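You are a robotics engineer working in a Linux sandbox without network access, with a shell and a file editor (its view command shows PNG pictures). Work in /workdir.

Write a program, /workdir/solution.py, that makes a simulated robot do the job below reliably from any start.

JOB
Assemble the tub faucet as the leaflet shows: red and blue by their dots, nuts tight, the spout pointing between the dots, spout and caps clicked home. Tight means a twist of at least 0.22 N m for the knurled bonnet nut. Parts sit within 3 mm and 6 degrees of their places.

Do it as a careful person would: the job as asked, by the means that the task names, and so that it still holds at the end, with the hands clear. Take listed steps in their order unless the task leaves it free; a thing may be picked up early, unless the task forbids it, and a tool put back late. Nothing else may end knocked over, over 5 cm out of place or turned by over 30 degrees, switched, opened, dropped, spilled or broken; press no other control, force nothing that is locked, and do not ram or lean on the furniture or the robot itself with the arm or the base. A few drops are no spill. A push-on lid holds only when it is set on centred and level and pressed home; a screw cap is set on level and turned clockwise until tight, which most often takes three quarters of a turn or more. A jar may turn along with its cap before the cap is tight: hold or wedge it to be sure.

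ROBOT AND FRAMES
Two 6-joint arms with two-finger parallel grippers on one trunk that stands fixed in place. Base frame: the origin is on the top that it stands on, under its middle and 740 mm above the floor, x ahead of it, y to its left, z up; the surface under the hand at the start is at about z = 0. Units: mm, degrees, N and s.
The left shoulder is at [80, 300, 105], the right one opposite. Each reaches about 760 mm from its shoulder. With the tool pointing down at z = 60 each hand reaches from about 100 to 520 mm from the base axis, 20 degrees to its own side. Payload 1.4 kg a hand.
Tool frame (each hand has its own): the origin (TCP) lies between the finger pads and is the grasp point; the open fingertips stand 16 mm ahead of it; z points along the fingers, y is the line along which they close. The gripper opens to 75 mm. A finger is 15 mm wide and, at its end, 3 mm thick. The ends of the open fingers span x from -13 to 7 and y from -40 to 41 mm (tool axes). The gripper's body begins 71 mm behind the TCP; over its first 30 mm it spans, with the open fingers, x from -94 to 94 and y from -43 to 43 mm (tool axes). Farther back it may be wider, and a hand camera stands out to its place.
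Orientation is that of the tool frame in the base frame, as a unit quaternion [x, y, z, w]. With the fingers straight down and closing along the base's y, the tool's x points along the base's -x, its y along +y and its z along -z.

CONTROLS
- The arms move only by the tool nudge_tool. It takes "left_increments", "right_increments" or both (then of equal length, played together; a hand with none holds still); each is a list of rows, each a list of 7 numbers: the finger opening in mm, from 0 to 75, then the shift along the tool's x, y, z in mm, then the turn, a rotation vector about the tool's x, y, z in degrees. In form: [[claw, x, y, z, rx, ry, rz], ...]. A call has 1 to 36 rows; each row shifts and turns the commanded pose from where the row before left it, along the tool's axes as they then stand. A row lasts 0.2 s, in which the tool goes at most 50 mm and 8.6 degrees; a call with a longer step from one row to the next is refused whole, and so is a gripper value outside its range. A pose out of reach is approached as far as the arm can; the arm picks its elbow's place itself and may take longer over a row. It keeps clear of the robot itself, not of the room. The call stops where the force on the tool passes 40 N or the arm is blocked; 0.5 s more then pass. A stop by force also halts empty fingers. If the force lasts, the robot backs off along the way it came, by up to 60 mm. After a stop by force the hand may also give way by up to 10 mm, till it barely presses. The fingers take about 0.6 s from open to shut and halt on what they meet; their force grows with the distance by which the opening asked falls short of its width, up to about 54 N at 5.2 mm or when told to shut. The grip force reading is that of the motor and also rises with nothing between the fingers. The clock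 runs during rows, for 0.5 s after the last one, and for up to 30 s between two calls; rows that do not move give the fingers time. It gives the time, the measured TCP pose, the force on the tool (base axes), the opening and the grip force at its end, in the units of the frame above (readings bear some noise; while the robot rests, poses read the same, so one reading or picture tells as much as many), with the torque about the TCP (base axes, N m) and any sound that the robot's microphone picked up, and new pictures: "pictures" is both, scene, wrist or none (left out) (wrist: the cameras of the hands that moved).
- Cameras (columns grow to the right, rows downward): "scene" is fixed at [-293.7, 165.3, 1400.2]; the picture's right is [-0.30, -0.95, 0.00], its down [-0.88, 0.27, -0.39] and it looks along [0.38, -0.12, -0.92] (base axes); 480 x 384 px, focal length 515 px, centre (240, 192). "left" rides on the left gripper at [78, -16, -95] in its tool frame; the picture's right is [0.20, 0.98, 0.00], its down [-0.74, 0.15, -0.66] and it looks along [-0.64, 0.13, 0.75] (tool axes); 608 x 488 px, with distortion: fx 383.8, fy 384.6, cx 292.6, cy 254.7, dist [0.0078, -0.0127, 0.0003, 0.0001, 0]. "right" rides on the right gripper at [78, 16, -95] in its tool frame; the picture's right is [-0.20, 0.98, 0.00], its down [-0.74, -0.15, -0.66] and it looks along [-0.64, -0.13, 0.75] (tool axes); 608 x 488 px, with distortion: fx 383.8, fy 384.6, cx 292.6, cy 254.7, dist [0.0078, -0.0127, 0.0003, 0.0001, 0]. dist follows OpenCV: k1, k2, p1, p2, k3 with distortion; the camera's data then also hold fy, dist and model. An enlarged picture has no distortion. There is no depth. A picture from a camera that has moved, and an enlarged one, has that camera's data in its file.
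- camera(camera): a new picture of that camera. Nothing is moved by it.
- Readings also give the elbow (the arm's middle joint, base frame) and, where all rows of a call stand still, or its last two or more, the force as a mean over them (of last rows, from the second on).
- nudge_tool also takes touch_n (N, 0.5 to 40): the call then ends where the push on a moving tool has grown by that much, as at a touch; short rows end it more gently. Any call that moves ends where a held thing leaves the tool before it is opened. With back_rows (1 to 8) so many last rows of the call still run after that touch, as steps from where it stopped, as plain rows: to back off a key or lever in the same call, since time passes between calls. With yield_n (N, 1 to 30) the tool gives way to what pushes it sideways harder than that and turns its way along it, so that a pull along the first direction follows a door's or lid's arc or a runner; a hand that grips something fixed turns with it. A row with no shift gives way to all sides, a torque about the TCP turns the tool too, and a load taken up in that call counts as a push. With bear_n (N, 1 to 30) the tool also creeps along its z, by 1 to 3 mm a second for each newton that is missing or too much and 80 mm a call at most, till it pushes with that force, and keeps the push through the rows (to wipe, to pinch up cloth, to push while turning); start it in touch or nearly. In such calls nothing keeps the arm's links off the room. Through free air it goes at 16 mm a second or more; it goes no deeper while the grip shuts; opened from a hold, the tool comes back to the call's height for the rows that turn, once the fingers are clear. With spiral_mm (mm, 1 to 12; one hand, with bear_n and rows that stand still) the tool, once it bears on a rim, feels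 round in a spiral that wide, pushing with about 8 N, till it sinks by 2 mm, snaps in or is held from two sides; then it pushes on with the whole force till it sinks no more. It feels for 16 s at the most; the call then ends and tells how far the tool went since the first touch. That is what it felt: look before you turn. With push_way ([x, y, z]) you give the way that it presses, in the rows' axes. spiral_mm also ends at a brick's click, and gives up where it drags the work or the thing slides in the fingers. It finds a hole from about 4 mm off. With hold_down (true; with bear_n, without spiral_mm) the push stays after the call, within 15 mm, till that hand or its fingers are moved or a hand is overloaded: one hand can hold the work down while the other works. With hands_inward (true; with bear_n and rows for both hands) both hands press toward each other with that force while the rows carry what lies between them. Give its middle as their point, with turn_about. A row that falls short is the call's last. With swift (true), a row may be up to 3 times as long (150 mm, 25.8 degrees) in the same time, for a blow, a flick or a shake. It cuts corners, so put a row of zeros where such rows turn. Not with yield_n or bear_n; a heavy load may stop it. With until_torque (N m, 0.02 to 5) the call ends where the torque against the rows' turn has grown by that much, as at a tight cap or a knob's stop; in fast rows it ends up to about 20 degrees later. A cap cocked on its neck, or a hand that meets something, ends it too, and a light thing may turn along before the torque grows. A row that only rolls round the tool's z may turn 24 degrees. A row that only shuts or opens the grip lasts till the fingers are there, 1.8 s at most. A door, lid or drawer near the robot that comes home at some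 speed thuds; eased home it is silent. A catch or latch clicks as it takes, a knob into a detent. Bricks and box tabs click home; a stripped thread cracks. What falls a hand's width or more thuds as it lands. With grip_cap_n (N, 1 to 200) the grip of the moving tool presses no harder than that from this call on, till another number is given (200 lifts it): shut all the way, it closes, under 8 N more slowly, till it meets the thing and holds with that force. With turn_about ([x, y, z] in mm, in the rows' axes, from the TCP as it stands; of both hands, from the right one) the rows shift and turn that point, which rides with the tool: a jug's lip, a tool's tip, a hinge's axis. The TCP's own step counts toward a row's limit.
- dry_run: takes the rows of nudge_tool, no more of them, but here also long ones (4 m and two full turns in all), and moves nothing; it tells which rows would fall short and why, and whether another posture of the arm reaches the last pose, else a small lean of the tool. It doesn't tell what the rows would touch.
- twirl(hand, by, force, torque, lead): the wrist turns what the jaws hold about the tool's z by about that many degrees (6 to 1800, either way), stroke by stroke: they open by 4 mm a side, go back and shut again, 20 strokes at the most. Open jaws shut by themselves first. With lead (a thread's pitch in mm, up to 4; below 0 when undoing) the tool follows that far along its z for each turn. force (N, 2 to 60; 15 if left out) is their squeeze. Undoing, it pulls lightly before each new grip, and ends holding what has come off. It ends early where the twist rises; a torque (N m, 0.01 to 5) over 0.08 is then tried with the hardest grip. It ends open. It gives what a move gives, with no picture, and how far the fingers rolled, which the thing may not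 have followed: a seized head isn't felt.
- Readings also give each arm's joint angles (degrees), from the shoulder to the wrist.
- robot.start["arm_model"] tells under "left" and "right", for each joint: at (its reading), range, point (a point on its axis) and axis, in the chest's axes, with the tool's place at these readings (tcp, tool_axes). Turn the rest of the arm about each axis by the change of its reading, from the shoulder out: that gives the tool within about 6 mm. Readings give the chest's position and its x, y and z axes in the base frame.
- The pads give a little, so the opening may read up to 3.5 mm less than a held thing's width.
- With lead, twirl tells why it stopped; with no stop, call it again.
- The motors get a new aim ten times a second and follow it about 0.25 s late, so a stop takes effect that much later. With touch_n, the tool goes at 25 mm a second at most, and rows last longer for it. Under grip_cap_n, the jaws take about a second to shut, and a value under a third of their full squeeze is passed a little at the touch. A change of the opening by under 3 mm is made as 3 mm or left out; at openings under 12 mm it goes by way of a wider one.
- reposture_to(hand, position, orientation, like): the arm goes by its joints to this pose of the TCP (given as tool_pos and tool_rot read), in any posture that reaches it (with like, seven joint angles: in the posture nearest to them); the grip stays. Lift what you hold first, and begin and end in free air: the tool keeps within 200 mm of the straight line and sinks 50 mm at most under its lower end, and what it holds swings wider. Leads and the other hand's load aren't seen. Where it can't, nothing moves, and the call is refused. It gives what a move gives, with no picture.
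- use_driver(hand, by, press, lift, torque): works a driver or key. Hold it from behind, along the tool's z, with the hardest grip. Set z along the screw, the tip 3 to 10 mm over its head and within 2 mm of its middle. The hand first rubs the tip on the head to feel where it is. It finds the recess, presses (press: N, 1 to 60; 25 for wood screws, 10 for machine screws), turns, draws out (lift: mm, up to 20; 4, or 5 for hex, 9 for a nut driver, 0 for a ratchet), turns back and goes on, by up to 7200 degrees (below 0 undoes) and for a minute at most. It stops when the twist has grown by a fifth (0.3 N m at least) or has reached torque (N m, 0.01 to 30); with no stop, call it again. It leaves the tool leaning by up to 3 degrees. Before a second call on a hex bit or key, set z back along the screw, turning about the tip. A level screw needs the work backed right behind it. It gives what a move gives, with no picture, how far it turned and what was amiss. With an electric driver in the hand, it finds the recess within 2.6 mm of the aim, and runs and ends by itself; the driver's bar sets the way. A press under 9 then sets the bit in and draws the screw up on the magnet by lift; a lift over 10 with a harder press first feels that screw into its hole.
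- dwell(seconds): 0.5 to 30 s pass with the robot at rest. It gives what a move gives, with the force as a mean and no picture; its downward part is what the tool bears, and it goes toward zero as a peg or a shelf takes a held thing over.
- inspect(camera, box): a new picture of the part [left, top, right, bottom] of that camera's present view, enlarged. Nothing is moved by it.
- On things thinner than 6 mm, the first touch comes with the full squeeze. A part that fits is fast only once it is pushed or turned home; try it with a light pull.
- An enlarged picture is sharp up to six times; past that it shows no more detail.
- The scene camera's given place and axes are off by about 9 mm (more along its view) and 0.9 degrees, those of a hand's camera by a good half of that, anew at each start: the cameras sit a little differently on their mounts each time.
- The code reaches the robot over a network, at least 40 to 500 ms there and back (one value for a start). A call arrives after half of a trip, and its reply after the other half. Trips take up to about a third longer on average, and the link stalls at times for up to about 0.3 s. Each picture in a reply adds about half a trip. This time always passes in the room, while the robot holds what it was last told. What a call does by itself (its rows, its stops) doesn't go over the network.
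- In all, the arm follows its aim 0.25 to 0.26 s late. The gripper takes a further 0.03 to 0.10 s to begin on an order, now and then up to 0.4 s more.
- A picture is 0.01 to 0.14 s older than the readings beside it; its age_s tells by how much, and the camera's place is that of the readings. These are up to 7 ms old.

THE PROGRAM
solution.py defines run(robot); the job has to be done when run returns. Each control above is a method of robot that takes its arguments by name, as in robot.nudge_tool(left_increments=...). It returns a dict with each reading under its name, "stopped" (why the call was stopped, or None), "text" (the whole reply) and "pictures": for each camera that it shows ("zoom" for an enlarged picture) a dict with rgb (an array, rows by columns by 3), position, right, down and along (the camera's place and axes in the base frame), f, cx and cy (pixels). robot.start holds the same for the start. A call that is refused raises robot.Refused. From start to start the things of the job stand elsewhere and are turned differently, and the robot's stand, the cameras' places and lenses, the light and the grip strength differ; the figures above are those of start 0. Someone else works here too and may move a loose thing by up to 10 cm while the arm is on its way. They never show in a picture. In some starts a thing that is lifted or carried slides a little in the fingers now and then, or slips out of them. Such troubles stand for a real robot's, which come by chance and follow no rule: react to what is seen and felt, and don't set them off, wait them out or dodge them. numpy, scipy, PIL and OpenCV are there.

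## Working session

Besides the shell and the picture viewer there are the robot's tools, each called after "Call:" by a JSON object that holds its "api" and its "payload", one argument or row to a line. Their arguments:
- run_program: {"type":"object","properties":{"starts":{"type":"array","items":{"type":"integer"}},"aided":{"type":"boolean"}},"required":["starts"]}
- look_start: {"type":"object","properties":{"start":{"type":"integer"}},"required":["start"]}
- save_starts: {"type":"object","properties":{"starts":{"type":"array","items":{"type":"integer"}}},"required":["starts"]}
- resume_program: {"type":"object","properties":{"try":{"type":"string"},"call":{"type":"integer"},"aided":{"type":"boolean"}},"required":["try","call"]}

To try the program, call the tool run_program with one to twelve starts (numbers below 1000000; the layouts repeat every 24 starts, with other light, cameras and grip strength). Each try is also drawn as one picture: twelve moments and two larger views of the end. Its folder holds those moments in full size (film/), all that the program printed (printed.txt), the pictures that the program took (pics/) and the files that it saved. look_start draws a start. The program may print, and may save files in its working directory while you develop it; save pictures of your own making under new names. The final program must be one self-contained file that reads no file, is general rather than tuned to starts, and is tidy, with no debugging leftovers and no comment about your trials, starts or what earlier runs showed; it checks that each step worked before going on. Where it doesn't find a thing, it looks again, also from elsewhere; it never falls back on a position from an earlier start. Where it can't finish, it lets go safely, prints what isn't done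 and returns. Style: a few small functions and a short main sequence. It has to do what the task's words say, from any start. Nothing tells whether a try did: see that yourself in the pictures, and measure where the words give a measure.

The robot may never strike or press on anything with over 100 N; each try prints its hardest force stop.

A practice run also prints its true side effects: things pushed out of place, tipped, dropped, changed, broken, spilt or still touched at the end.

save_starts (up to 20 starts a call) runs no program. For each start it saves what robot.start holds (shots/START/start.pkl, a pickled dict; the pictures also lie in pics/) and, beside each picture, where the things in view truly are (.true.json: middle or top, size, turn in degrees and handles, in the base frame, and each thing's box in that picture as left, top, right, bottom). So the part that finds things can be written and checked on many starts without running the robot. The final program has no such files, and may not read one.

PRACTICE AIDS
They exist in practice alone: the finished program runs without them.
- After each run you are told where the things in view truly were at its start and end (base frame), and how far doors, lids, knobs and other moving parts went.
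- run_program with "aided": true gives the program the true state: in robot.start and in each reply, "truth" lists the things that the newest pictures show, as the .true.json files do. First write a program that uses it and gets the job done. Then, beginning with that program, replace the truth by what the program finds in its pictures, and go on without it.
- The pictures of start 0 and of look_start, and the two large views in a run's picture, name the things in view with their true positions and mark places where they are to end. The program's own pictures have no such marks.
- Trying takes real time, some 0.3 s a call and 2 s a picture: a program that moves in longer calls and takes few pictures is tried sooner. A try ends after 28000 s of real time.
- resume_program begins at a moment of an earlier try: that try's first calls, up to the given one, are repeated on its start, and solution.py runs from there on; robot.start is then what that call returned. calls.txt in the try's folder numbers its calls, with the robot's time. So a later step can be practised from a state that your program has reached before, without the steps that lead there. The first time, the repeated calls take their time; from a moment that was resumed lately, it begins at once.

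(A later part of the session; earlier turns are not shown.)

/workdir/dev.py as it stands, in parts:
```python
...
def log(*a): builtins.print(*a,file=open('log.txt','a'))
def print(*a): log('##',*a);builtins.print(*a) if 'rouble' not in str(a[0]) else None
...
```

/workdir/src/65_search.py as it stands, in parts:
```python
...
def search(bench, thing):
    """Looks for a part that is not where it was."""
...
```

```bash
cd /workdir && python3 - <<'E'
import sys;sys.path.insert(0,'/workdir/tmp');from ed import *
print(open('/workdir/tmp/ed.py').read())
E
cat src/20_arm.py | sed -n 1,204p
```

```text
def sub(f,a,b):
    f='/workdir/'+f;s=open(f).read();assert s.count(a)==1,(f,a[:60],s.count(a));open(f,'w').write(s.replace(a,b))
def func(f,name,new):
    """replace top-level def/class `name` by new text"""
    import re
    f='/workdir/'+f;s=open(f).read();m=re.search(r'^(def|class) '+name+r'\b.*?(?=^\S|\Z)',s,re.S|re.M)
    m=re.search(r'^(?:def|class) '+name+r'\b[^\n]*\n(?:(?:[ \t][^\n]*)?\n)*',s,re.M);assert m,(f,name)
    open(f,'w').write((s[:m.start()]+(new.strip('\n')+'\n\n\n' if new.strip() else '')+s[m.end():]).rstrip('\n')+'\n')

# ---------------------------------------------------------------- the arms

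PLAY = np.array([0.165, 0.04, 0.03, 0.065, 0.07, 0.1])  # degrees by which a link trails its motor
FLEX = np.array([0.0, 0.05, 0.05, 0.3, 0.68, 0.45])  # degrees that a link gives for each N m
WEIGHTS = ((2, 14.4, (0, 0, -132)), (3, 9.6, (10, 0, -125)), (4, 8.5, (0, 0, -5)), (6, 8.8, (-39, 0, -76)))
FINGER = ((7, 0, 16), (7, 3, 16), (-3, 0, 16), (-3, 3, 16), (-45, 0, -30), (-45, 16, -30), (7, 0, -60), (7, 30, -55), (-45, 30, -55))
FIST = np.array([(-8, 0, -15, 30), (-50, 0, -62, 48), (-44, 0, -115, 42), (30, 0, -120, 22), (82, 0, -105, 34)], float)
MIDDLE = {"left": np.array([340.0, 285, 100]), "right": np.array([340.0, -285, 100])}
WORKSPACE = np.array(list(itertools.product((-80.0, 80), (-120, 120), (-50, 50))))
SPOKES = unit(np.array([way for way in itertools.product((-1.0, 0, 1), repeat=3) if any(way)]))
PER_CALL = 36


class Trouble(Exception):
    """A step did not work out."""


class Short(Trouble):
    """The arm has left out part of a move, so as to keep clear of the robot itself."""


def gravity_torque(hand, q, weights=WEIGHTS):
    frames, torque = chain(hand, q), np.zeros(np.shape(q))
    for link, weight, place in weights:
        centre = (frames[link] @ shift(place))[..., :3, 3]
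        for k in range(1, link):
            axis, lever = frames[k][..., :3, LINKS[k][0]], centre - frames[k][..., :3, 3]
            torque[..., k] -= weight / 1000 * (axis[..., 0] * lever[..., 1] - axis[..., 1] * lever[..., 0])
    return torque


class Arm:
    """One arm: its readings, its last aim, and how its hand and camera truly lie."""

    def __init__(self, robot, hand):
        self.robot, self.hand = robot, hand
        self.opening, self.held, self.other, self.barred = 75.0, None, None, []
        self.note(robot.start)
        self.aim = self.q
        self.given_mount = inv(forward(hand, self.q)) @ picture_pose(robot.start["pictures"][hand])
        self.adjust(np.zeros(17))

    def note(self, reply):
        self.reply = reply
        place = np.array(reply[self.hand + "_tool_pos"], float)
        pose = shift(place)
        pose[:3, :3] = Rotation.from_quat(reply[self.hand + "_tool_rot"]).as_matrix()
        q = (np.delete(reply[self.hand + "_joint angles"], 2) - [0, 0, 0, 0, 90, 0]) * MIRROR[self.hand]
        now = forward(self.hand, q)
        miss = np.r_[place - now[:3, 3], Rotation.from_matrix(pose[:3, :3] @ now[:3, :3].T).as_rotvec()]
        trust = np.array([15.0, 15, 15, 1300, 1300, 1300])
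        slopes = np.radians(jacobian(self.hand, q, place)) * trust[:, None]
        self.q = q + np.linalg.solve(slopes.T @ slopes + 30 ** 2 * np.eye(6), slopes.T @ (miss * trust))
        self.width, self.force = reply[self.hand + "_width"], norm(reply[self.hand + "_wrist_force"])
        self.torque = reply[self.hand + "_wrist_torque"][2]
        if self.held and self.held.kind in CLICKING and ("snap" in reply["text"] or "click" in reply["text"]):
            self.held.clicked = True

    def adjust(self, values):
        """Takes offsets of five joints, of the camera's mount and of the footing.

        The readings are set up to be right on the whole, which gives most of the footing."""
        self.offsets = np.r_[0, values[:5]]
        self.mount = shift(values[5:8]) @ self.given_mount @ twist(np.r_[0, 0, 0, values[8:11]])
        q = backward(self.hand, shift(MIDDLE[self.hand] + WORKSPACE) @ spin(1, 180))
        true = forward(self.hand, q + self.offsets + FLEX * gravity_torque(self.hand, q))[:, :3, 3]
        turn = Rotation.align_vectors(WORKSPACE, true - true.mean(0))[0].as_rotvec(degrees=True)
        self.footing = shift(MIDDLE[self.hand]) @ twist(values[11:] + np.r_[0, 0, 0, turn]) @ shift(-true.mean(0))

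    def bent(self, q):
        """The readings q of this moment, with the joints' play and the links' sag."""
        return q + FLEX * gravity_torque(self.hand, q) - PLAY * np.clip((self.aim - q) / 0.3, -1, 1)

    def pose_at(self, angles):
        return self.footing @ forward(self.hand, angles + self.offsets)

    def tcp(self):
        return self.pose_at(self.bent(self.q))

    def joints_for(self, pose):
        """The readings at which the TCP truly has this pose (or these poses)."""
        q = backward(self.hand, inv(self.footing) @ pose) - self.offsets
        return q - FLEX * gravity_torque(self.hand, q)

    def holds_spout(self):
        return self.held is not None and self.held.kind == "spout"

    def body(self):
        """Balls along the arm from its foot to its wrist, as rows of a place and a radius."""
        joints = [frame[:3, 3] for frame in chain(self.hand, self.q)[:5]]
        return np.insert(np.vstack([np.linspace(a, b, 8)[1:] for a, b in zip(joints, joints[1:])]), 3, 36.0, 1)

    def fist(self):
        """Balls round the hand."""
        return np.c_[apply(self.tcp(), FIST[:, :3]), FIST[:, 3]]

    def rows(self, path):
        poses = forward(self.hand, np.array([self.aim] + list(path)))
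        return [[float(self.opening)] + step.tolist() for step in step_between(poses[:-1], poses[1:])]

    def count(self, start, end, speed=1.0):
        """How many rows the way between two postures takes."""
        poses = forward(self.hand, np.linspace(start, end, 9))
        steps = step_between(poses[:-1], poses[1:])
        longest = max(norm(steps[:, :3], axis=1).max() / 48, norm(steps[:, 3:], axis=1).max() / 8.3)
        return max(1, int(np.ceil(8 * longest / speed)))

    def through(self, postures, speed=1.0):
        path, start = [], self.aim
        for end in postures:
            path += list(np.linspace(start, end, self.count(start, end, speed) + 1)[1:])
            start = end
        return path

    def reaches(self, start, pose, margin):
        """Asks whether the arm gets from one pose to another, and a margin beyond, without meeting the robot itself."""
        first, last, *beyond = self.joints_for(np.array([start, pose, *shift(np.vstack([np.eye(3), -np.eye(3)]) * margin) @ pose]))
        ends = [self.aim, np.r_[first[0], -10, 80, 75, 0, first[5]], first, last]
        path = np.vstack([np.linspace(a, b, 8)[1:] for a, b in zip(ends, ends[1:])] + [q for q in beyond if slack(q) > -15])
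        rows = self.rows(np.clip(path, LOWEST + 0.1, HIGHEST - 0.1))
        return "every row is in reach" in self.robot.dry_run(**{self.hand + "_increments": rows})["text"]

    def resync(self, q=None):
        """Gives the arm an absolute aim, so that later rows start from a known one."""
        q = self.q if q is None else q
        pose = forward(self.hand, q)
        self.note(self.robot.reposture_to(hand=self.hand, position=pose[:3, 3].tolist(),
                                          orientation=Rotation.from_matrix(pose[:3, :3]).as_quat().tolist()))
        self.aim = q

    def view(self, picture):
        """A picture of this hand's camera, with the place where the camera truly was."""
        q = backward(self.hand, picture_pose(picture) @ inv(self.given_mount))
        return View(picture, self, self.bent(q))


def play(paths, **options):
    """Plays equally long joint paths of one or both arms; returns the last reply."""
    length = len(next(iter(paths.values())))
    for first in range(0, length, PER_CALL):
        parts = {arm: np.clip(path[first:first + PER_CALL], LOWEST + 0.1, HIGHEST - 0.1) for arm, path in paths.items()}
        rows = {arm.hand + "_increments": arm.rows(part) for arm, part in parts.items()}
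        reply = next(iter(paths)).robot.nudge_tool(**rows, **(options if first + PER_CALL >= length else {}))
        for arm, part in parts.items():
            arm.note(reply)
            arm.aim = part[-1]
        if reply["stopped"] or "out of reach" in reply["text"]:
            for arm in parts:
                arm.barred += [] if reply["stopped"] else [arm.aim]
                arm.resync()
            raise Trouble(f"a move was stopped ({reply['stopped']})") if reply["stopped"] else Short("a move fell short")
    return reply


class View:
    """A picture without distortion, and its camera."""

    def __init__(self, picture, arm, bent):
        self.arm, self.bent = arm, bent
        self.lens = np.array([[picture["f"], 0, picture["cx"] - 0.5],
                              [0, picture.get("fy", picture["f"]), picture["cy"] - 0.5], [0, 0, 1]])
        self.rgb = np.ascontiguousarray(picture["rgb"], np.uint8)
        if "dist" in picture:
            self.rgb = cv2.undistort(self.rgb, self.lens, np.array(picture["dist"], float))
        self.width, self.load = arm.width, arm.held and apply(arm.held.hold, arm.held.shape[:, :3])
        self.body = np.vstack([(0, 0, 25, 42), arm.body(), arm.other.body(), arm.other.fist()])
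        self.place()

    def place(self):
        self.tcp = self.arm.pose_at(self.bent)
        self.pose = self.tcp @ self.arm.mount
        self.eye = self.pose[:3, 3]
        self.room = hand_mask(self)

    def project(self, points):
        seen = (np.asarray(points, float) - self.eye) @ self.pose[:3, :3] @ self.lens.T
        return seen[..., :2] / np.maximum(seen[..., 2:], 1.0)

    def rays(self, pixels):
        return unit(np.insert(np.asarray(pixels, float), 2, 1.0, -1) @ inv(self.lens).T @ self.pose[:3, :3].T)

    def on_level(self, pixels, z):
        rays = self.rays(pixels)
        return self.eye + rays * (z - self.eye[2]) / np.minimum(rays[..., 2:], -1e-3)

    def sample(self, pixels):
        return cv2.remap(self.rgb, np.asarray(pixels, np.float32), None, cv2.INTER_LINEAR).astype(np.float32)

    def shows(self, pixels):
        """True for pixels in the picture that the hand itself does not hide."""
        column, row = np.moveaxis(np.clip(pixels, 0, np.array(self.room.shape[::-1]) - 1).astype(int), -1, 0)
        return self.room[row, column]


def hand_mask(view, margin=5, loaded=True):
    """True for the pixels that are not hidden by the robot, nor by what its hand holds."""
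    mask = np.pad(np.ones(np.array(view.rgb.shape[:2]) - 2, np.uint8), 1)
    finger = np.array(FINGER) + [0, view.width / 2, 0]
    parts = [finger, finger * [1, -1, 1], list(itertools.product((-94, 7), (-50, 50), (-62, -80)))]
    hulls = [apply(view.tcp, corners) for corners in parts + ([view.load] if loaded and view.load is not None else [])]
    hulls += [ball[:3] + ball[3] * SPOKES for ball in view.body if (ball[:3] - view.eye) @ view.pose[:3, 2] > ball[3] + 10]
    for points in hulls:
        cv2.fillConvexPoly(mask, cv2.convexHull(view.project(points).round().astype(np.int32)), 0)
    return cv2.erode(mask, np.ones((2 * margin + 1,) * 2, np.uint8)) > 0
```

Call:
{"api": "run_program", "payload": {
  "starts": [0,8,23,4,21,10,12,14],
  "aided": true
}}

```text
start 0: the program ran to its end; ended at 2090 s after 909 calls; force stops 0; side effects: none; picture: runs/027_start0/film.png
truly, at the start (base frame, mm): faucet deck plate middle [257.0, 2.0, 43.0], turned 2.0 degrees; valve cartridge middle [159.0, 250.0, 41.0], turned -99.0 degrees; valve cover middle [493.0, -266.0, 21.0], turned -47.0 degrees; crystal knob middle [188.0, 118.0, 18.0], turned -105.0 degrees; valve cartridge middle [109.0, 396.0, 41.0], turned -115.0 degrees; valve cover middle [182.0, -271.0, 21.0], turned -51.0 degrees; crystal knob middle [148.0, -399.0, 18.0], turned 170.0 degrees; spout flange middle [319.0, -392.0, 6.0], turned 33.0 degrees; knurled bonnet nut middle [254.0, -97.0, 11.0], turned -15.0 degrees; index cap middle [302.0, -273.0, 7.0], turned -76.0 degrees; knurled bonnet nut middle [414.0, -236.0, 11.0], turned -105.0 degrees; index cap middle [342.0, -148.0, 7.0], turned -90.0 degrees; arched spout middle [410.0, 451.0, 80.0], turned -96.0 degrees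; diverter button middle [241.0, 425.0, 9.0], turned -63.0 degrees; spout holder middle [410.0, 451.0, 44.0], turned -96.0 degrees; leaflet middle [619.0, 69.0, 133.0], turned -98.0 degrees
truly, at the end (base frame, mm): faucet deck plate middle [256.0, 3.0, 43.0], turned 1.0 degrees; valve cover middle [370.0, 6.0, 67.0], turned -9.0 degrees; crystal knob middle [371.0, 5.0, 105.0], turned -104.0 degrees; valve cover middle [140.0, 0.0, 67.0], turned -98.0 degrees; crystal knob middle [141.0, 0.0, 105.0], turned 172.0 degrees; spout flange middle [256.0, 14.0, 52.0], turned 105.0 degrees; index cap middle [141.0, 0.0, 130.0], turned -15.0 degrees; index cap middle [371.0, 6.0, 130.0], turned -76.0 degrees; arched spout middle [256.0, -43.0, 118.0], turned 0.0 degrees; diverter button middle [256.0, -55.0, 178.0], turned -61.0 degrees; spout holder middle [410.0, 451.0, 44.0], turned -96.0 degrees
The faucet is assembled.

start 8: the program ran to its end; ended at 1782 s after 839 calls; force stops 4, the hardest at 49 N; side effects: none; picture: runs/027_start8/film.png
truly, at the start (base frame, mm): faucet deck plate middle [291.0, 324.0, 43.0], turned 38.0 degrees; valve cartridge middle [776.0, 401.0, 41.0], turned -63.0 degrees; valve cover middle [573.0, 220.0, 21.0], turned 163.0 degrees; crystal knob middle [276.0, -193.0, 18.0], turned 84.0 degrees; valve cartridge middle [545.0, 146.0, 41.0], turned 79.0 degrees; valve cover middle [390.0, 126.0, 21.0], turned 3.0 degrees; crystal knob middle [117.0, 133.0, 18.0], turned 151.0 degrees; spout flange middle [364.0, -46.0, 6.0], turned -172.0 degrees; knurled bonnet nut middle [199.0, 35.0, 11.0], turned -151.0 degrees; index cap middle [194.0, -78.0, 7.0], turned -150.0 degrees; knurled bonnet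 nut middle [181.0, -137.0, 11.0], turned -138.0 degrees; index cap middle [246.0, -98.0, 7.0], turned 98.0 degrees; arched spout middle [645.0, 482.0, 80.0], turned -140.0 degrees; diverter button middle [613.0, 300.0, 9.0], turned -30.0 degrees; spout holder middle [645.0, 482.0, 44.0], turned -140.0 degrees; leaflet middle [693.0, -12.0, 133.0], turned -135.0 degrees
truly, at the end (base frame, mm): faucet deck plate middle [291.0, 324.0, 43.0], turned 38.0 degrees; valve cover middle [381.0, 395.0, 67.0], turned -172.0 degrees; crystal knob middle [200.0, 253.0, 105.0], turned 155.0 degrees; valve cover middle [199.0, 253.0, 67.0], turned 41.0 degrees; crystal knob middle [382.0, 395.0, 105.0], turned 118.0 degrees; index cap middle [200.0, 253.0, 130.0], turned -89.0 degrees; index cap middle [382.0, 395.0, 130.0], turned -149.0 degrees; arched spout middle [286.0, 284.0, 158.0], turned 138.0 degrees; diverter button middle [613.0, 300.0, 9.0], turned -30.0 degrees; spout holder middle [286.0, 304.0, 126.0], turned 146.0 degrees
Not done: put the spout on, put the button on

start 23: the program ran to its end; ended at 1596 s after 828 calls; force stops 0; side effects: none; picture: runs/027_start23/film.png
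truly, at the start (base frame, mm): faucet deck plate middle [445.0, 191.0, 43.0], turned -135.0 degrees; valve cartridge middle [535.0, 495.0, 41.0], turned -28.0 degrees; valve cover middle [557.0, 135.0, 21.0], turned -62.0 degrees; crystal knob middle [440.0, -10.0, 18.0], turned -147.0 degrees; valve cartridge middle [519.0, 416.0, 41.0], turned -81.0 degrees; valve cover middle [429.0, -117.0, 21.0], turned 174.0 degrees; crystal knob middle [126.0, 135.0, 18.0], turned -46.0 degrees; spout flange middle [332.0, 344.0, 6.0], turned -43.0 degrees; knurled bonnet nut middle [292.0, 4.0, 11.0], turned -125.0 degrees; index cap middle [102.0, 22.0, 7.0], turned -151.0 degrees; knurled bonnet nut middle [197.0, 6.0, 11.0], turned -162.0 degrees; index cap middle [320.0, -122.0, 7.0], turned 95.0 degrees; arched spout middle [738.0, 377.0, 80.0], turned -132.0 degrees; diverter button middle [307.0, 435.0, 9.0], turned 29.0 degrees; leaflet middle [710.0, 21.0, 133.0], turned -133.0 degrees
truly, at the end (base frame, mm): faucet deck plate middle [445.0, 191.0, 43.0], turned -135.0 degrees; valve cover middle [525.0, 272.0, 67.0], turned -52.0 degrees; crystal knob middle [364.0, 110.0, 105.0], turned -137.0 degrees; valve cover middle [364.0, 110.0, 67.0], turned -166.0 degrees; crystal knob middle [526.0, 272.0, 105.0], turned 142.0 degrees; spout flange middle [453.0, 182.0, 52.0], turned -70.0 degrees; index cap middle [526.0, 272.0, 130.0], turned 14.0 degrees; index cap middle [364.0, 110.0, 130.0], turned 128.0 degrees; arched spout middle [412.0, 223.0, 118.0], turned -135.0 degrees; diverter button middle [404.0, 232.0, 178.0], turned -10.0 degrees
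The faucet is assembled.

start 4: the program ran to its end; ended at 1671 s after 808 calls; force stops 0; side effects: none; picture: runs/027_start4/film.png
truly, at the start (base frame, mm): faucet deck plate middle [355.0, 11.0, 43.0], turned 92.0 degrees; valve cartridge middle [214.0, 220.0, 41.0], turned 88.0 degrees; valve cover middle [173.0, -40.0, 21.0], turned 137.0 degrees; crystal knob middle [44.0, -127.0, 18.0], turned -15.0 degrees; valve cartridge middle [361.0, 242.0, 41.0], turned -175.0 degrees; valve cover middle [581.0, -285.0, 21.0], turned -172.0 degrees; crystal knob middle [160.0, 124.0, 18.0], turned 101.0 degrees; spout flange middle [287.0, -382.0, 6.0], turned -101.0 degrees; index cap middle [261.0, -290.0, 7.0], turned -23.0 degrees; knurled bonnet nut middle [425.0, -237.0, 11.0], turned -92.0 degrees; index cap middle [355.0, -254.0, 7.0], turned 62.0 degrees; arched spout middle [353.0, 415.0, 80.0], turned -70.0 degrees; diverter button middle [210.0, 307.0, 9.0], turned 96.0 degrees; spout holder middle [354.0, 415.0, 44.0], turned -70.0 degrees; leaflet middle [617.0, 103.0, 133.0], turned -86.0 degrees
truly, at the end (base frame, mm): faucet deck plate middle [354.0, 11.0, 43.0], turned 92.0 degrees; valve cover middle [350.0, 125.0, 67.0], turned -178.0 degrees; crystal knob middle [359.0, -104.0, 105.0], turned 52.0 degrees; valve cover middle [358.0, -105.0, 67.0], turned -140.0 degrees; crystal knob middle [350.0, 126.0, 105.0], turned -117.0 degrees; spout flange middle [342.0, 11.0, 52.0], turned 15.0 degrees; index cap middle [350.0, 126.0, 130.0], turned 154.0 degrees; arched spout middle [400.0, 12.0, 118.0], turned 91.0 degrees; diverter button middle [412.0, 12.0, 178.0], turned 68.0 degrees; spout holder middle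 [354.0, 415.0, 44.0], turned -70.0 degrees
The faucet is assembled.

start 21: the program ran to its end; ended at 1529 s after 580 calls; force stops 0; side effects: none; picture: runs/027_start21/film.png
truly, at the start (base frame, mm): faucet deck plate middle [293.0, 101.0, 43.0], turned 53.0 degrees; valve cartridge middle [191.0, 354.0, 41.0], turned -168.0 degrees; valve cover middle [526.0, -157.0, 21.0], turned -38.0 degrees; crystal knob middle [213.0, -201.0, 18.0], turned 125.0 degrees; valve cartridge middle [195.0, 400.0, 41.0], turned -60.0 degrees; valve cover middle [549.0, -299.0, 21.0], turned 119.0 degrees; crystal knob middle [431.0, -345.0, 18.0], turned 55.0 degrees; spout flange middle [408.0, -189.0, 6.0], turned -104.0 degrees; knurled bonnet nut middle [320.0, -185.0, 11.0], turned -31.0 degrees; knurled bonnet nut middle [206.0, -322.0, 11.0], turned -69.0 degrees; index cap middle [458.0, -110.0, 7.0], turned -92.0 degrees; arched spout middle [386.0, 466.0, 80.0], turned -100.0 degrees; diverter button middle [470.0, 216.0, 9.0], turned 166.0 degrees; spout holder middle [387.0, 466.0, 44.0], turned -100.0 degrees; leaflet middle [627.0, 208.0, 133.0], turned -93.0 degrees
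truly, at the end (base frame, mm): faucet deck plate middle [292.0, 101.0, 43.0], turned 53.0 degrees; valve cover middle [526.0, -157.0, 21.0], turned -38.0 degrees; crystal knob middle [213.0, -201.0, 18.0], turned 125.0 degrees; valve cartridge middle [361.0, 194.0, 90.0], turned 174.0 degrees; valve cover middle [549.0, -299.0, 21.0], turned 119.0 degrees; crystal knob middle [431.0, -345.0, 18.0], turned 55.0 degrees; spout flange middle [408.0, -189.0, 6.0], turned -104.0 degrees; knurled bonnet nut middle [361.0, 194.0, 69.0], turned -9.0 degrees; knurled bonnet nut middle [224.0, 9.0, 69.0], turned -119.0 degrees; arched spout middle [386.0, 466.0, 80.0], turned -100.0 degrees; spout holder middle [387.0, 466.0, 44.0], turned -100.0 degrees
Not done: put the red cover on, put the blue cover on, put the red knob on, put the blue knob on, put the red cap on, put the blue cap on, put the flange on, put the spout on, put the button on

start 10: the program ran to its end; ended at 1666 s after 779 calls; force stops 0; side effects: none; picture: runs/027_start10/film.png
truly, at the start (base frame, mm): faucet deck plate middle [311.0, 142.0, 43.0], turned 155.0 degrees; valve cartridge middle [261.0, 318.0, 41.0], turned 154.0 degrees; valve cover middle [349.0, -338.0, 21.0], turned -57.0 degrees; crystal knob middle [489.0, -48.0, 18.0], turned -22.0 degrees; valve cartridge middle [392.0, 635.0, 41.0], turned -6.0 degrees; valve cover middle [136.0, -193.0, 21.0], turned -43.0 degrees; crystal knob middle [200.0, -45.0, 18.0], turned -125.0 degrees; spout flange middle [121.0, -41.0, 6.0], turned -172.0 degrees; knurled bonnet nut middle [305.0, -50.0, 11.0], turned -81.0 degrees; index cap middle [235.0, -121.0, 7.0], turned -121.0 degrees; knurled bonnet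 nut middle [428.0, -185.0, 11.0], turned 179.0 degrees; index cap middle [403.0, -96.0, 7.0], turned 136.0 degrees; arched spout middle [345.0, 497.0, 80.0], turned -92.0 degrees; diverter button middle [243.0, 369.0, 9.0], turned -115.0 degrees; spout holder middle [345.0, 497.0, 44.0], turned -92.0 degrees; leaflet middle [650.0, 279.0, 133.0], turned -91.0 degrees
truly, at the end (base frame, mm): faucet deck plate middle [310.0, 142.0, 43.0], turned 155.0 degrees; valve cover middle [415.0, 95.0, 67.0], turned 62.0 degrees; valve cover middle [206.0, 191.0, 67.0], turned 100.0 degrees; crystal knob middle [206.0, 190.0, 105.0], turned -90.0 degrees; spout flange middle [305.0, 131.0, 52.0], turned 175.0 degrees; index cap middle [415.0, 94.0, 130.0], turned -74.0 degrees; index cap middle [206.0, 190.0, 130.0], turned 147.0 degrees; arched spout middle [329.0, 184.0, 118.0], turned 155.0 degrees; diverter button middle [334.0, 195.0, 178.0], turned 4.0 degrees; spout holder middle [345.0, 497.0, 44.0], turned -92.0 degrees
The faucet is assembled.

start 12: the program ran to its end; ended at 1531 s after 799 calls; force stops 0; side effects: none; picture: runs/027_start12/film.png
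truly, at the start (base frame, mm): faucet deck plate middle [320.0, 218.0, 43.0], turned -93.0 degrees; valve cartridge middle [418.0, 285.0, 41.0], turned -35.0 degrees; valve cover middle [438.0, 144.0, 21.0], turned 88.0 degrees; crystal knob middle [134.0, 95.0, 18.0], turned 179.0 degrees; valve cartridge middle [456.0, 401.0, 41.0], turned 42.0 degrees; valve cover middle [549.0, -103.0, 21.0], turned -159.0 degrees; crystal knob middle [392.0, -187.0, 18.0], turned -26.0 degrees; spout flange middle [548.0, -214.0, 6.0], turned 42.0 degrees; knurled bonnet nut middle [279.0, -93.0, 11.0], turned -115.0 degrees; arched spout middle [375.0, 567.0, 80.0], turned -98.0 degrees; leaflet middle [604.0, 201.0, 133.0], turned -86.0 degrees; spout holder middle [375.0, 567.0, 44.0], turned -98.0 degrees
truly, at the end (base frame, mm): faucet deck plate middle [320.0, 218.0, 43.0], turned -93.0 degrees; valve cover middle [315.0, 103.0, 67.0], turned 76.0 degrees; crystal knob middle [314.0, 103.0, 105.0], turned -142.0 degrees; valve cover middle [326.0, 332.0, 67.0], turned -72.0 degrees; crystal knob middle [327.0, 333.0, 105.0], turned 74.0 degrees; spout flange middle [332.0, 217.0, 52.0], turned 164.0 degrees; index cap middle [327.0, 333.0, 130.0], turned 67.0 degrees; arched spout middle [275.0, 220.0, 118.0], turned -93.0 degrees; diverter button middle [262.0, 221.0, 178.0], turned -54.0 degrees; spout holder middle [376.0, 567.0, 44.0], turned -98.0 degrees
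The faucet is assembled.

start 14: the program ran to its end; ended at 1492 s after 746 calls; force stops 0; side effects: none; picture: runs/027_start14/film.png
truly, at the start (base frame, mm): faucet deck plate middle [239.0, 103.0, 43.0], turned -4.0 degrees; valve cartridge middle [449.0, 211.0, 41.0], turned 92.0 degrees; valve cover middle [154.0, -104.0, 21.0], turned 98.0 degrees; crystal knob middle [421.0, -7.0, 18.0], turned 95.0 degrees; valve cartridge middle [381.0, 238.0, 41.0], turned 163.0 degrees; valve cover middle [242.0, -278.0, 21.0], turned -99.0 degrees; crystal knob middle [442.0, -418.0, 18.0], turned -4.0 degrees; spout flange middle [425.0, -154.0, 6.0], turned 9.0 degrees; knurled bonnet nut middle [347.0, -128.0, 11.0], turned -74.0 degrees; index cap middle [351.0, -315.0, 7.0], turned -90.0 degrees; knurled bonnet nut middle [314.0, -366.0, 11.0], turned -108.0 degrees; index cap middle [338.0, -262.0, 7.0], turned 81.0 degrees; arched spout middle [240.0, 406.0, 80.0], turned -114.0 degrees; spout holder middle [240.0, 406.0, 44.0], turned -114.0 degrees; leaflet middle [643.0, 39.0, 133.0], turned -89.0 degrees
truly, at the end (base frame, mm): faucet deck plate middle [239.0, 103.0, 43.0], turned -4.0 degrees; valve cover middle [355.0, 96.0, 67.0], turned 141.0 degrees; crystal knob middle [354.0, 95.0, 105.0], turned 106.0 degrees; index cap middle [354.0, 95.0, 130.0], turned 77.0 degrees; arched spout middle [235.0, 57.0, 118.0], turned -5.0 degrees; diverter button middle [234.0, 45.0, 178.0], turned -13.0 degrees; spout holder middle [244.0, 406.0, 44.0], turned -114.0 degrees
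The faucet is assembled.
```

```bash
cd /workdir && for s in 0 8 23 4 21 10 12 14; do echo "== $s"; grep -h "##\|STEP" runs/027_start$s/log.txt | grep -B1 "##" | grep -v "^--\|retire\|assembled" | uniq -c | cut -c1-170; done
```

```text
== 0
      1 STEP put_on_red_nut
      1 ## trouble: a move was stopped (stopped in row 10 (right hand): the held thing left the tool; the commanded pose is now the measured one)
== 8
      1 STEP put_on_blue_cap
      1 ## trouble: a move fell short
      1 STEP put_on_spout
      1 ## trouble: a move was stopped (stopped in row 3 (left hand): the force on the tool passed its limit at 47 N (the readings are from after the stop); the commanded
      1 ## trouble: a move was stopped (stopped in row 3 (left hand): the force on the tool passed its limit at 48 N (the readings are from after the stop); the commanded
      1 ## trouble: a move was stopped (stopped in row 2 (left hand): the force on the tool passed its limit at 46 N (the readings are from after the stop); the commanded
      1 ## trouble: a move was stopped (stopped in row 4 (left hand): the force on the tool passed its limit at 49 N (the readings are from after the stop); the commanded
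      3 ## trouble: the spout is not to be found
      1 ## Not done: put the spout on, put the button on
== 23
      1 STEP put_on_blue_cover
      1 ## trouble: the blue cover is no longer where it was
      1 STEP put_on_spout
      1 ## trouble: the fingers do not get round the spout
== 4
== 21
      1 STEP put_on_red_cover
      7 ## trouble: the red cover is no longer where it was
      1 ## Not done: put the red cover on, put the blue cover on, put the red knob on, put the blue knob on, put the red cap on, put the blue cap on, put the flange on, p
== 10
      1 STEP put_on_red_nut
      1 ## trouble: a move was stopped (stopped in row 9 (right hand): the held thing left the tool; the commanded pose is now the measured one)
      1 ## trouble: the red nut is no longer where it was
== 12
      1 STEP put_on_blue_nut
      1 ## trouble: the blue nut is no longer where it was
== 14
```

```bash
cd /workdir && cat tmp/l.sh; W=200 tmp/l.sh 027 21 "STEP put_on_red_cover" "STEP retire" | head -120
```

```text
#!/bin/bash
# l.sh run start from_pattern to_pattern [grep -v pattern]
sed -n "/$3/,/${4:-zzzz}/p" /workdir/runs/$1_start$2/log.txt | grep -v "SAVED\|${5:-zzzz}" | sed 's/  */ /g; s/\[ /[/g; s/ \]/]/g' | cut -c1-${W:-150}
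STEP put_on_red_cover
 plan red cover right lean 16.0 at [549. -299.2 0.6] relay None
 [503] settle 0.11 moved [-0.5 3.4 -0.2] 0.0 err [-0.5 3.2 -0.] yaw 0.0 119.0
## trouble: the red cover is no longer where it was
 [511] looked at [549. -299.2 0.] ['r291', 'r290', 'r369']
 found cov .21/1 
 plan red cover right lean 16.0 at [549.9 -299.5 -1.7] relay None
 [514] settle 0.11 moved [-0.7 3.6 -0.1] 0.0 err [0.2 3.1 -2.4] yaw 0.0 119.0
## trouble: the red cover is no longer where it was
 [523] looked at [549.9 -299.5 0.] ['r292', 'r293', 'r291']
 found cov .31/1 
 plan red cover right lean 16.0 at [549.8 -299.4 -2.] relay None
 [526] settle 0.11 moved [-1.1 3.7 -0.1] 0.0 err [-0.3 3.3 -2.7] yaw 0.0 119.0
## trouble: the red cover is no longer where it was
 [534] looked at [293.5 101.6 46.1] ['r370', 'r367', 'r370']
 [540] looked at [549.8 -299.4 0.] ['r379', 'r289', 'r374']
 found cov .34/1 
 plan red cover right lean 16.0 at [550. -299.6 -1.] relay None
 [543] settle 0.10 moved [-0.7 3.7 -0.] 0.0 err [0.2 3.1 -1.5] yaw 0.0 119.0
## trouble: the red cover is no longer where it was
 [551] looked at [550. -299.6 0.] ['r371', 'r369', 'r289']
 found cov .32/1 
 plan red cover right lean 16.0 at [549.6 -299.6 0.1] relay None
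 [554] settle 0.06 moved [-0.1 2.6 -0.] 0.0 err [0.6 1.9 -0.4] yaw 0.0 119.0
## trouble: the red cover is no longer where it was
 [562] looked at [549.6 -299.6 0.] ['r290', 'r290', 'r290']
 found cov .38/2 
 plan red cover right lean 16.0 at [550. -300.2 -1.4] relay None
 [565] settle 0.06 moved [-0.3 3. -0.1] 0.0 err [0.7 1.8 -2.] yaw 0.0 119.0
## trouble: the red cover is no longer where it was
 [573] looked at [550. -300.2 0.] ['r290', 'r290', 'r370']
 found cov .27/2 
 plan red cover right lean 16.0 at [550.4 -299.6 -2.2] relay None
 [577] settle 0.10 moved [-0.9 3.6 -0.1] 0.0 err [0.6 3. -2.8] yaw 0.0 119.0
## trouble: the red cover is no longer where it was
STEP retire
```

```bash
cd /workdir && cat tmp/v1.py; ls runs/027_start21/views | tail -32 | tr '\n' ' '; python3 tmp/v1.py runs/027_start21/views/0503_rest_cover.pkl runs/027_start21/views/0554_rest_cover.pkl; cat src/35_find.py
```

```text
exec(open('/workdir/tmp/base_dev.py').read())
ims=[]
for f in sys.argv[1:]:
    v=V2(f);v.room[:]=True;im=draw(v,SHAPES[v.kind],v.part) if hasattr(v,'part') else v.rgb[...,::-1].copy();cv2.putText(im,f.split('runs/')[-1].replace('views/',''),(5,15),0,.5,(255,255,255),2);ims.append(im)
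while len(ims)%3: ims.append(ims[0]*0)
cv2.imwrite('/workdir/tmp/a.png',cv2.resize(np.vstack([np.hstack(ims[k:k+3]) for k in range(0,len(ims),3)]),None,fx=.8,fy=.8,interpolation=cv2.INTER_AREA))
0351_rest_nut.pkl 0355_hold_nut.pkl 0358_hold_nut.pkl 0373_left_nut.pkl 0503_rest_cover.pkl 0511_look0.pkl 0511_look1.pkl 0511_look2.pkl 0514_rest_cover.pkl 0523_look0.pkl 0523_look1.pkl 0523_look2.pkl 0526_rest_cover.pkl 0534_look0.pkl 0534_look1.pkl 0534_look2.pkl 0540_look0.pkl 0540_look1.pkl 0540_look2.pkl 0543_rest_cover.pkl 0551_look0.pkl 0551_look1.pkl 0551_look2.pkl 0554_rest_cover.pkl 0562_look0.pkl 0562_look1.pkl 0562_look2.pkl 0565_rest_cover.pkl 0573_look0.pkl 0573_look1.pkl 0573_look2.pkl 0577_rest_cover.pkl # ---------------------------------------------------------------- finding the things

CELL = 3.0
TABLE = np.stack(np.meshgrid(np.arange(-30, 900, CELL), np.arange(-810, 810, CELL), indexing="ij"), -1)
HUES = ("green", "red", "blue", "warm", "grey", "dark")
CHROME = ("grey", "dark", "warm")
# For each round part: its radius, its height, the height at which it is looked for, and its hues.
KINDS = {"cartridge": (11, 81, 18, ()), "nut": (20, 22, 18, ("warm",)), "cover": (26, 41, 39, CHROME),
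         "knob": (22.5, 36, 18, ("grey",)), "cap": (9, 14, 9, ()), "flange": (27, 11, 9, CHROME),
         "button": (8.5, 17, 9, ("dark",))}
BOARDS = {"plate": (360, 110, DECK), "holder": (190, 175, BOARD)}
LEAFLET = (420, 60, 310)


class Thing:
    """A thing of the job. Its pose is that of the middle of its underside, and None while it is held or lost."""

    def __init__(self, kind, colour=None):
        self.kind, self.colour, self.shape = kind, colour, SHAPES[kind]
        self.name = f"{colour} {kind}" if colour else kind
        self.pose, self.hold, self.last, self.rated = None, None, None, 0.0
        self.mounted, self.clicked, self.doubted, self.turned = False, False, False, 0.0
        if kind in KINDS:
            self.radius, self.height, self.level, hues_of_kind = KINDS[kind]
            self.hues = hues_of_kind or (colour,)

    def lose(self, pose):
        self.pose, self.mounted, self.last = None, False, pose


def middle(pose):
    return apply(pose, (0, 0, 10))


def is_near(pose, goal, reach=40.0):
    return norm((pose - goal)[:2, 3]) < reach


def around(place, reach):
    return norm(TABLE - place[:2], axis=-1) < reach


def best(entries):
    return max(entries, key=lambda entry: entry[0])


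def tints(rgb):
    """Redness, blueness and brightness, as logarithms."""
    logs = np.log(np.asarray(rgb, np.float32) + 6)
    return logs - logs[..., 1:2] * np.float32([1, 0, 1])


def table_tint(views):
    """The commonest colour at the table's height."""
    spots = np.insert(TABLE[40:200:6, 100:440:6], 2, 0.0, -1)
    seen = np.vstack([tints(view.sample(pixels)[view.shows(pixels)]) for view in views for pixels in [view.project(spots)]])
    tint = np.median(seen, 0)
    for reach in (0.3, 0.15, 0.08):
        tint = np.median(seen[norm((seen - tint)[:, ::2], axis=1) < reach], 0)
    return tint


def hues(view):
    """For each pixel, the number of its hue, counted from 1; 0 where the hand is."""
    red, bright, blue = np.moveaxis(tints(cv2.GaussianBlur(view.rgb, (0, 0), 0.7)) - view.arm.tint, -1, 0)
    tests = [~view.room, (red > 0.75) & (blue > -0.25), (blue > 0.55) & (red < 0.15), (blue < -0.22) | (red - blue > 0.22),
             (red + blue > 0.16) & (bright < -0.45), red + blue > 0.16]
    return np.select(tests, [0, 2, 3, 4, 6, 5], 1).astype(np.uint8)


def hue_shares(views, height):
    """For each cell of a level plane, the share of the views that see each hue there."""
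    votes = np.zeros((len(HUES) + 1,) + TABLE.shape[:2], np.float32)
    for view in views:
        cells = np.array([[0, CELL, TABLE[0, 0, 0]], [CELL, 0, TABLE[0, 0, 1]], [0, 0, height], [0, 0, 1]])
        warp = view.lens @ (inv(view.pose) @ cells)[:3]
        seen = cv2.warpPerspective(view.hues, warp, TABLE.shape[1::-1], flags=cv2.INTER_NEAREST | cv2.WARP_INVERSE_MAP)
        depth = warp[2, 0] * np.arange(TABLE.shape[1]) + warp[2, 1] * np.arange(TABLE.shape[0])[:, None] + warp[2, 2]
        weight = (depth > 50) * (300 / np.maximum(depth, 200)) ** 2
        for hue in range(1, len(votes)):
            votes[hue] += weight * (seen == hue)
    return dict(zip(HUES, votes[1:] / (votes.sum(0) + 0.05)))


def nearest_views(views, place, count=7):
    showing = [view for view in views if view.shows(view.project(place))]
    return sorted(showing, key=lambda view: norm(view.eye - place))[:count]


def hue_match(thing, pose, views):
    """The share of the part's surface that has the right hue in the views."""
    shape, right, seen = thing.shape[::3], 0, 3
    if thing.hues == CHROME:
        shape = shape[shape[:, 2] > thing.height - 4]
    allowed = np.tile(np.isin(("hand",) + HUES, thing.hues), (len(shape), 1))
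    if thing.kind == "cartridge":
        allowed[shape[:, 2] > 26] = np.isin(("hand",) + HUES, "warm")
    for view in views:
        pixels = view.project(apply(pose, shape[:, :3]))
        facing = (unit(apply(inv(pose), view.eye) - shape[:, :3]) * shape[:, 9:12]).sum(1) > 0.3
        shown = np.flatnonzero(facing & view.shows(pixels))
        column, row = pixels[shown].round().astype(int).T
        right, seen = right + allowed[shown, view.hues[row, column]].sum(), seen + len(shown)
    return right / seen


def peaks(score, count, least):
    spots = np.argwhere((score == ndimage.maximum_filter(score, 9)) & (score > least))
    return sorted(map(tuple, spots), key=lambda spot: -score[spot])[:count]


def contrast(inner, outer, inside, outside):
    """How much of one map lies inside a stencil, times how much of another lies around it."""
    means = [cv2.filter2D(share, -1, np.float32(area / area.sum())) for share, area in ((inner, inside), (outer, outside))]
    return means[0] * means[1]


def stencil(reach):
    steps = np.arange(-int(reach / CELL), int(reach / CELL) + 1) * CELL
    return np.stack(np.meshgrid(steps, steps, indexing="ij"), -1)


def lying(thing, place, heading):
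    """The pose of a part on its side, with the middle of its thick end at this place."""
    return shift((*place[:2], thing.radius)) @ spin(2, heading) @ spin(1, 90) @ shift((0, 0, -min(thing.height, 25) / 2))


def settle(thing, pose, views, reaches=(6.0, 4.0, 2.5, 1.5, 1.0), freedom=None):
    """Fits a thing that is at rest; returns how well it fits the better half of the views, and its pose."""
    turns, ratings = thing.kind not in KINDS or pose[2, 2] < 0.5, []
    pose, _ = fit(thing.shape, pose, views, freedom or (6, 6, 0.8, 0, 0, 4 * turns), reaches, shift(middle(pose)))
    for view in views:
        seen, agreement = fit(thing.shape, pose, [view], (1.5, 1.5, 0, 0, 0, 0), (2.5, 1.5, 1.0), view.pose)
        ratings.append(rating(agreement) * (hue_match(thing, seen, [view]) if thing.kind in KINDS else 1))
    return np.mean(sorted(ratings + [0.0])[(len(ratings) + 1) // 2:]), pose


def sightings(thing, shares, views, allowed):
    """The places where a round part may be, each as (how well it fits, pose)."""
    share = sum(shares[hue] for hue in thing.hues)
    far = norm(stencil(thing.radius + 14), axis=-1)
    score = contrast(share, shares["green"] + 0.3 * (1 - share), far < thing.radius - 2, far > thing.radius + 3)
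    found = []
    for spot in peaks(score * allowed, 7, 0.2):
        poses, near = [shift((*TABLE[spot], 0))], nearest_views(views, np.r_[TABLE[spot], thing.level])
        if thing.kind == "cartridge":
            sideways = [lying(thing, TABLE[spot], heading) for heading in range(0, 360, 8)]
            poses.append(max(sideways, key=lambda pose: hue_match(thing, pose, near[:4])))
        found += [settle(thing, pose, near) for pose in poses]
    return found


def find_board(thing, views, allowed):
    """The pose of the plate or of the spout's holder: a warm rectangle with the table around it."""
    size, found = BOARDS[thing.kind], []
    cells, shares = stencil(norm(size[:2]) / 2 + 20), hue_shares(views, size[2])
    warm = shares["warm"] * allowed
    for heading in range(0, 180, 5):
        beyond = (abs(cells @ spin(2, heading)[:2, :2]) - np.array(size[:2]) / 2).max(-1)
        score = contrast(warm, 1 - 0.7 * warm - 0.3 * shares["grey"], beyond < 0, abs(beyond - 10) < 8)
        found.append((score.max(), heading, TABLE[np.unravel_index(score.argmax(), score.shape)]))
    _, heading, place = best(found)
    near = nearest_views(views, np.r_[place, 30], 10)
    poses = [shift((*place, 0)) @ spin(2, heading + turn) for turn in range(0, 360, 180 if thing.kind == "plate" else 90)]
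    return best([settle(thing, pose, near, (12, 9, 6, 4, 2.5, 1.5, 1.0)) for pose in poses])


def dot_redness(plate, views):
    """How much redder than blue the plate's two dots are."""
    redness = []
    for dot in apply(plate, [(x, DOTS, DECK) for x in (-VALVE, VALVE)]):
        seen = np.array([tints(view.sample(view.project([[dot]])))[0, 0] - view.arm.tint for view in nearest_views(views, dot)])
        redness.append(np.median(seen[:, 0] - seen[:, 2]) if len(seen) else 0.0)
    return redness


def table_top(views):
    """The cells that lie on the table."""
    patches = ndimage.label(hue_shares(views, 0)["green"] > 0.6)[0]
    cells = np.argwhere(np.bincount(patches[patches > 0])[patches] > 3000)
    return cv2.fillConvexPoly(np.zeros(TABLE.shape[:2], np.uint8), cv2.convexHull(cells[:, ::-1].astype(np.int32)), 1) > 0


def leaflet_pose(spots):
    """The foot of the leaflet's face and how wide it may be, from the plane that most raised spots lie in."""
    high = spots[spots[:, 2] > DECK + 15]
    a, b, c = high[np.random.default_rng(0).integers(len(high), size=(3, 300))]
    normals = unit(np.cross(b - a, c - a) + 1e-9)
    sheet = high[max(abs(((high - a[:, None]) * normals[:, None]).sum(-1)) < 4, key=np.sum)]
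    normal = np.linalg.svd(sheet - sheet.mean(0), full_matrices=False)[2][2]
    normal *= np.sign(normal[2])
    face = shift(sheet.mean(0)) @ spin(2, np.degrees(np.arctan2(normal[0], -normal[1]))) @ spin(0, -np.degrees(np.arcsin(normal[2])))
    first, last = np.sort(apply(inv(face), sheet)[:, 0])[[2, -3]]
    return face @ shift(((first + last) / 2, 0, -face[2, 3] / face[2, 2])), max(2 * LEAFLET[0] - (last - first), LEAFLET[0])
```

View /workdir/tmp/a.png

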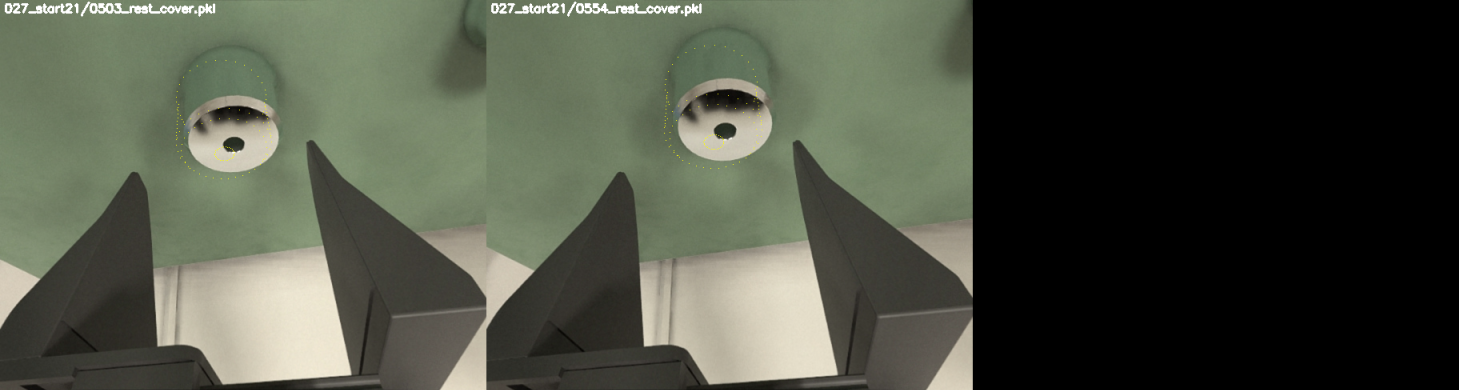

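```bash
cd /workdir && for s in 21; do grep -h "plan\|settle\|found\|sight" runs/027_start$s/log.txt | sed 's/  */ /g' | cut -c1-150 | head -24; done; python3 - <<'E'
import re,glob,numpy as np
for f in sorted(glob.glob('/workdir/runs/02[67]_start*/log.txt')):
    E={'left':[],'right':[]};h=None
    for l in open(f):
        if l.startswith(' plan'): h='left' if ' left ' in l else 'right'
        m=re.search(r'settle .* err \[(.*?)\]',l)
        if m and h: E[h].append(np.hypot(*[float(x) for x in m[1].split()][:2]))
    print(f.split('/')[-2],{k:np.round(sorted(v)[-4:],1).tolist() for k,v in E.items()})
E
```

```text
 found car .39/2 car .32/2 nut .44/2 nut .52/1 cov .38/2 cov .33/3 kno .35/1 kno .25/2 cap .48/1 cap .43/3 fla .47/2 spo .40/3 but .25/3 hol .36/2 pla
 found car .49/1 car .30/1 nut .51/0 nut .41/1 cov .40/1 cov .40/1 kno .35/1 kno .25/1 cap .55/1 cap .42/2 fla .48/1 spo .41/1 but NONE hol .47/0 pla 
 plan red cartridge left lean -10.0 at [191. 354.5 1. ] relay None
 [131] settle 0.58 moved [-0.5 -0.6 0. ] 0.0 err [-0.5 -0. 0.5] yaw 0.0 -168.0
 sight [225.6 10.1 50.1] moved [0.6 0.8] aside [-29.3 6.9] rated [0.4, 0.16, 0.16, 0.21, 0.14]
 plan blue cartridge left lean 0.0 at [194.7 401.4 0.9] relay None
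 [166] settle 0.50 moved [ 1.3 -0.9 -0.6] 0.0 err [ 1. 0.5 -0.2] yaw 0.0 -60.0
 sight [362.4 193.9 50.1] moved [0.2 0. ] aside [ 6. -20.6] rated [0.48, 0.23, 0.19, 0.17, 0.21]
 plan red nut right lean -20.0 at [ 207.1 -322.7 -1.7] relay None
 [194] settle 0.56 moved [-2.5 -0.4 0.8] 0.0 err [-1.5 -1.1 -0.9] yaw 0.0 -69.0
 sight [222.5 9.3 62.1] moved [-2.5 -0. ] aside [ 18. -25.4] rated [0.24, 0.18, 0.5, 0.16, 0.16]
 plan blue nut left lean 24.0 at [ 320.1 -184.9 -0.2] relay None
 [351] settle 0.60 moved [ 0.5 0.1 -1.2] 0.0 err [ 0.6 0.2 -1.4] yaw 0.0 -31.0
 sight [362.8 193.8 62.1] moved [ 0.7 -0.1] aside [ 7.4 -2.2] rated [0.59, 0.56, 0.26, 0.08, 0.11]
 plan red cover right lean 16.0 at [ 549. -299.2 0.6] relay None
 [503] settle 0.11 moved [-0.5 3.4 -0.2] 0.0 err [-0.5 3.2 -0. ] yaw 0.0 119.0
 found cov .21/1 
 plan red cover right lean 16.0 at [ 549.9 -299.5 -1.7] relay None
 [514] settle 0.11 moved [-0.7 3.6 -0.1] 0.0 err [ 0.2 3.1 -2.4] yaw 0.0 119.0
 found cov .31/1 
 plan red cover right lean 16.0 at [ 549.8 -299.4 -2. ] relay None
 [526] settle 0.11 moved [-1.1 3.7 -0.1] 0.0 err [-0.3 3.3 -2.7] yaw 0.0 119.0
 found cov .34/1 
 plan red cover right lean 16.0 at [ 550. -299.6 -1. ] relay None
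026_start0 {'left': [0.5, 0.9, 1.0, 1.7], 'right': [2.3, 2.4, 2.9, 3.5]}
026_start1 {'left': [1.5, 1.6, 2.1, 2.8], 'right': [2.2, 2.5, 2.9, 99.3]}
026_start2 {'left': [2.9, 3.1, 3.5, 3.9], 'right': [1.1]}
026_start22 {'left': [3.6, 4.2, 7.9, 8.3], 'right': [1.4, 1.8, 2.3, 2.5]}
026_start23 {'left': [1.7, 1.9, 2.0, 2.8], 'right': []}
026_start5 {'left': [2.4, 2.5, 3.3, 3.5], 'right': [2.8]}
026_start6 {'left': [2.0, 2.2, 2.4, 4.3], 'right': [2.2]}
026_start8 {'left': [1.4, 1.5, 1.8, 100.4], 'right': []}
027_start0 {'left': [0.6, 0.8, 0.9, 1.8], 'right': [2.0, 2.2, 2.2, 2.9]}
027_start10 {'left': [1.3, 1.3, 1.5, 1.5], 'right': [0.7, 0.8, 79.3]}
027_start12 {'left': [2.8, 3.0, 3.1, 63.7], 'right': [1.3]}
027_start14 {'left': [0.7, 1.2, 1.4, 1.8], 'right': [2.2, 2.5, 3.1, 3.6]}
027_start21 {'left': [0.5, 0.6, 1.1], 'right': [3.1, 3.1, 3.2, 3.3]}
027_start23 {'left': [2.1, 3.0, 3.3, 86.2], 'right': []}
027_start4 {'left': [0.9, 1.0, 1.6, 1.6], 'right': [1.4, 2.0, 2.2, 2.7]}
027_start8 {'left': [1.9, 2.2, 2.5, 4.8], 'right': []}
```

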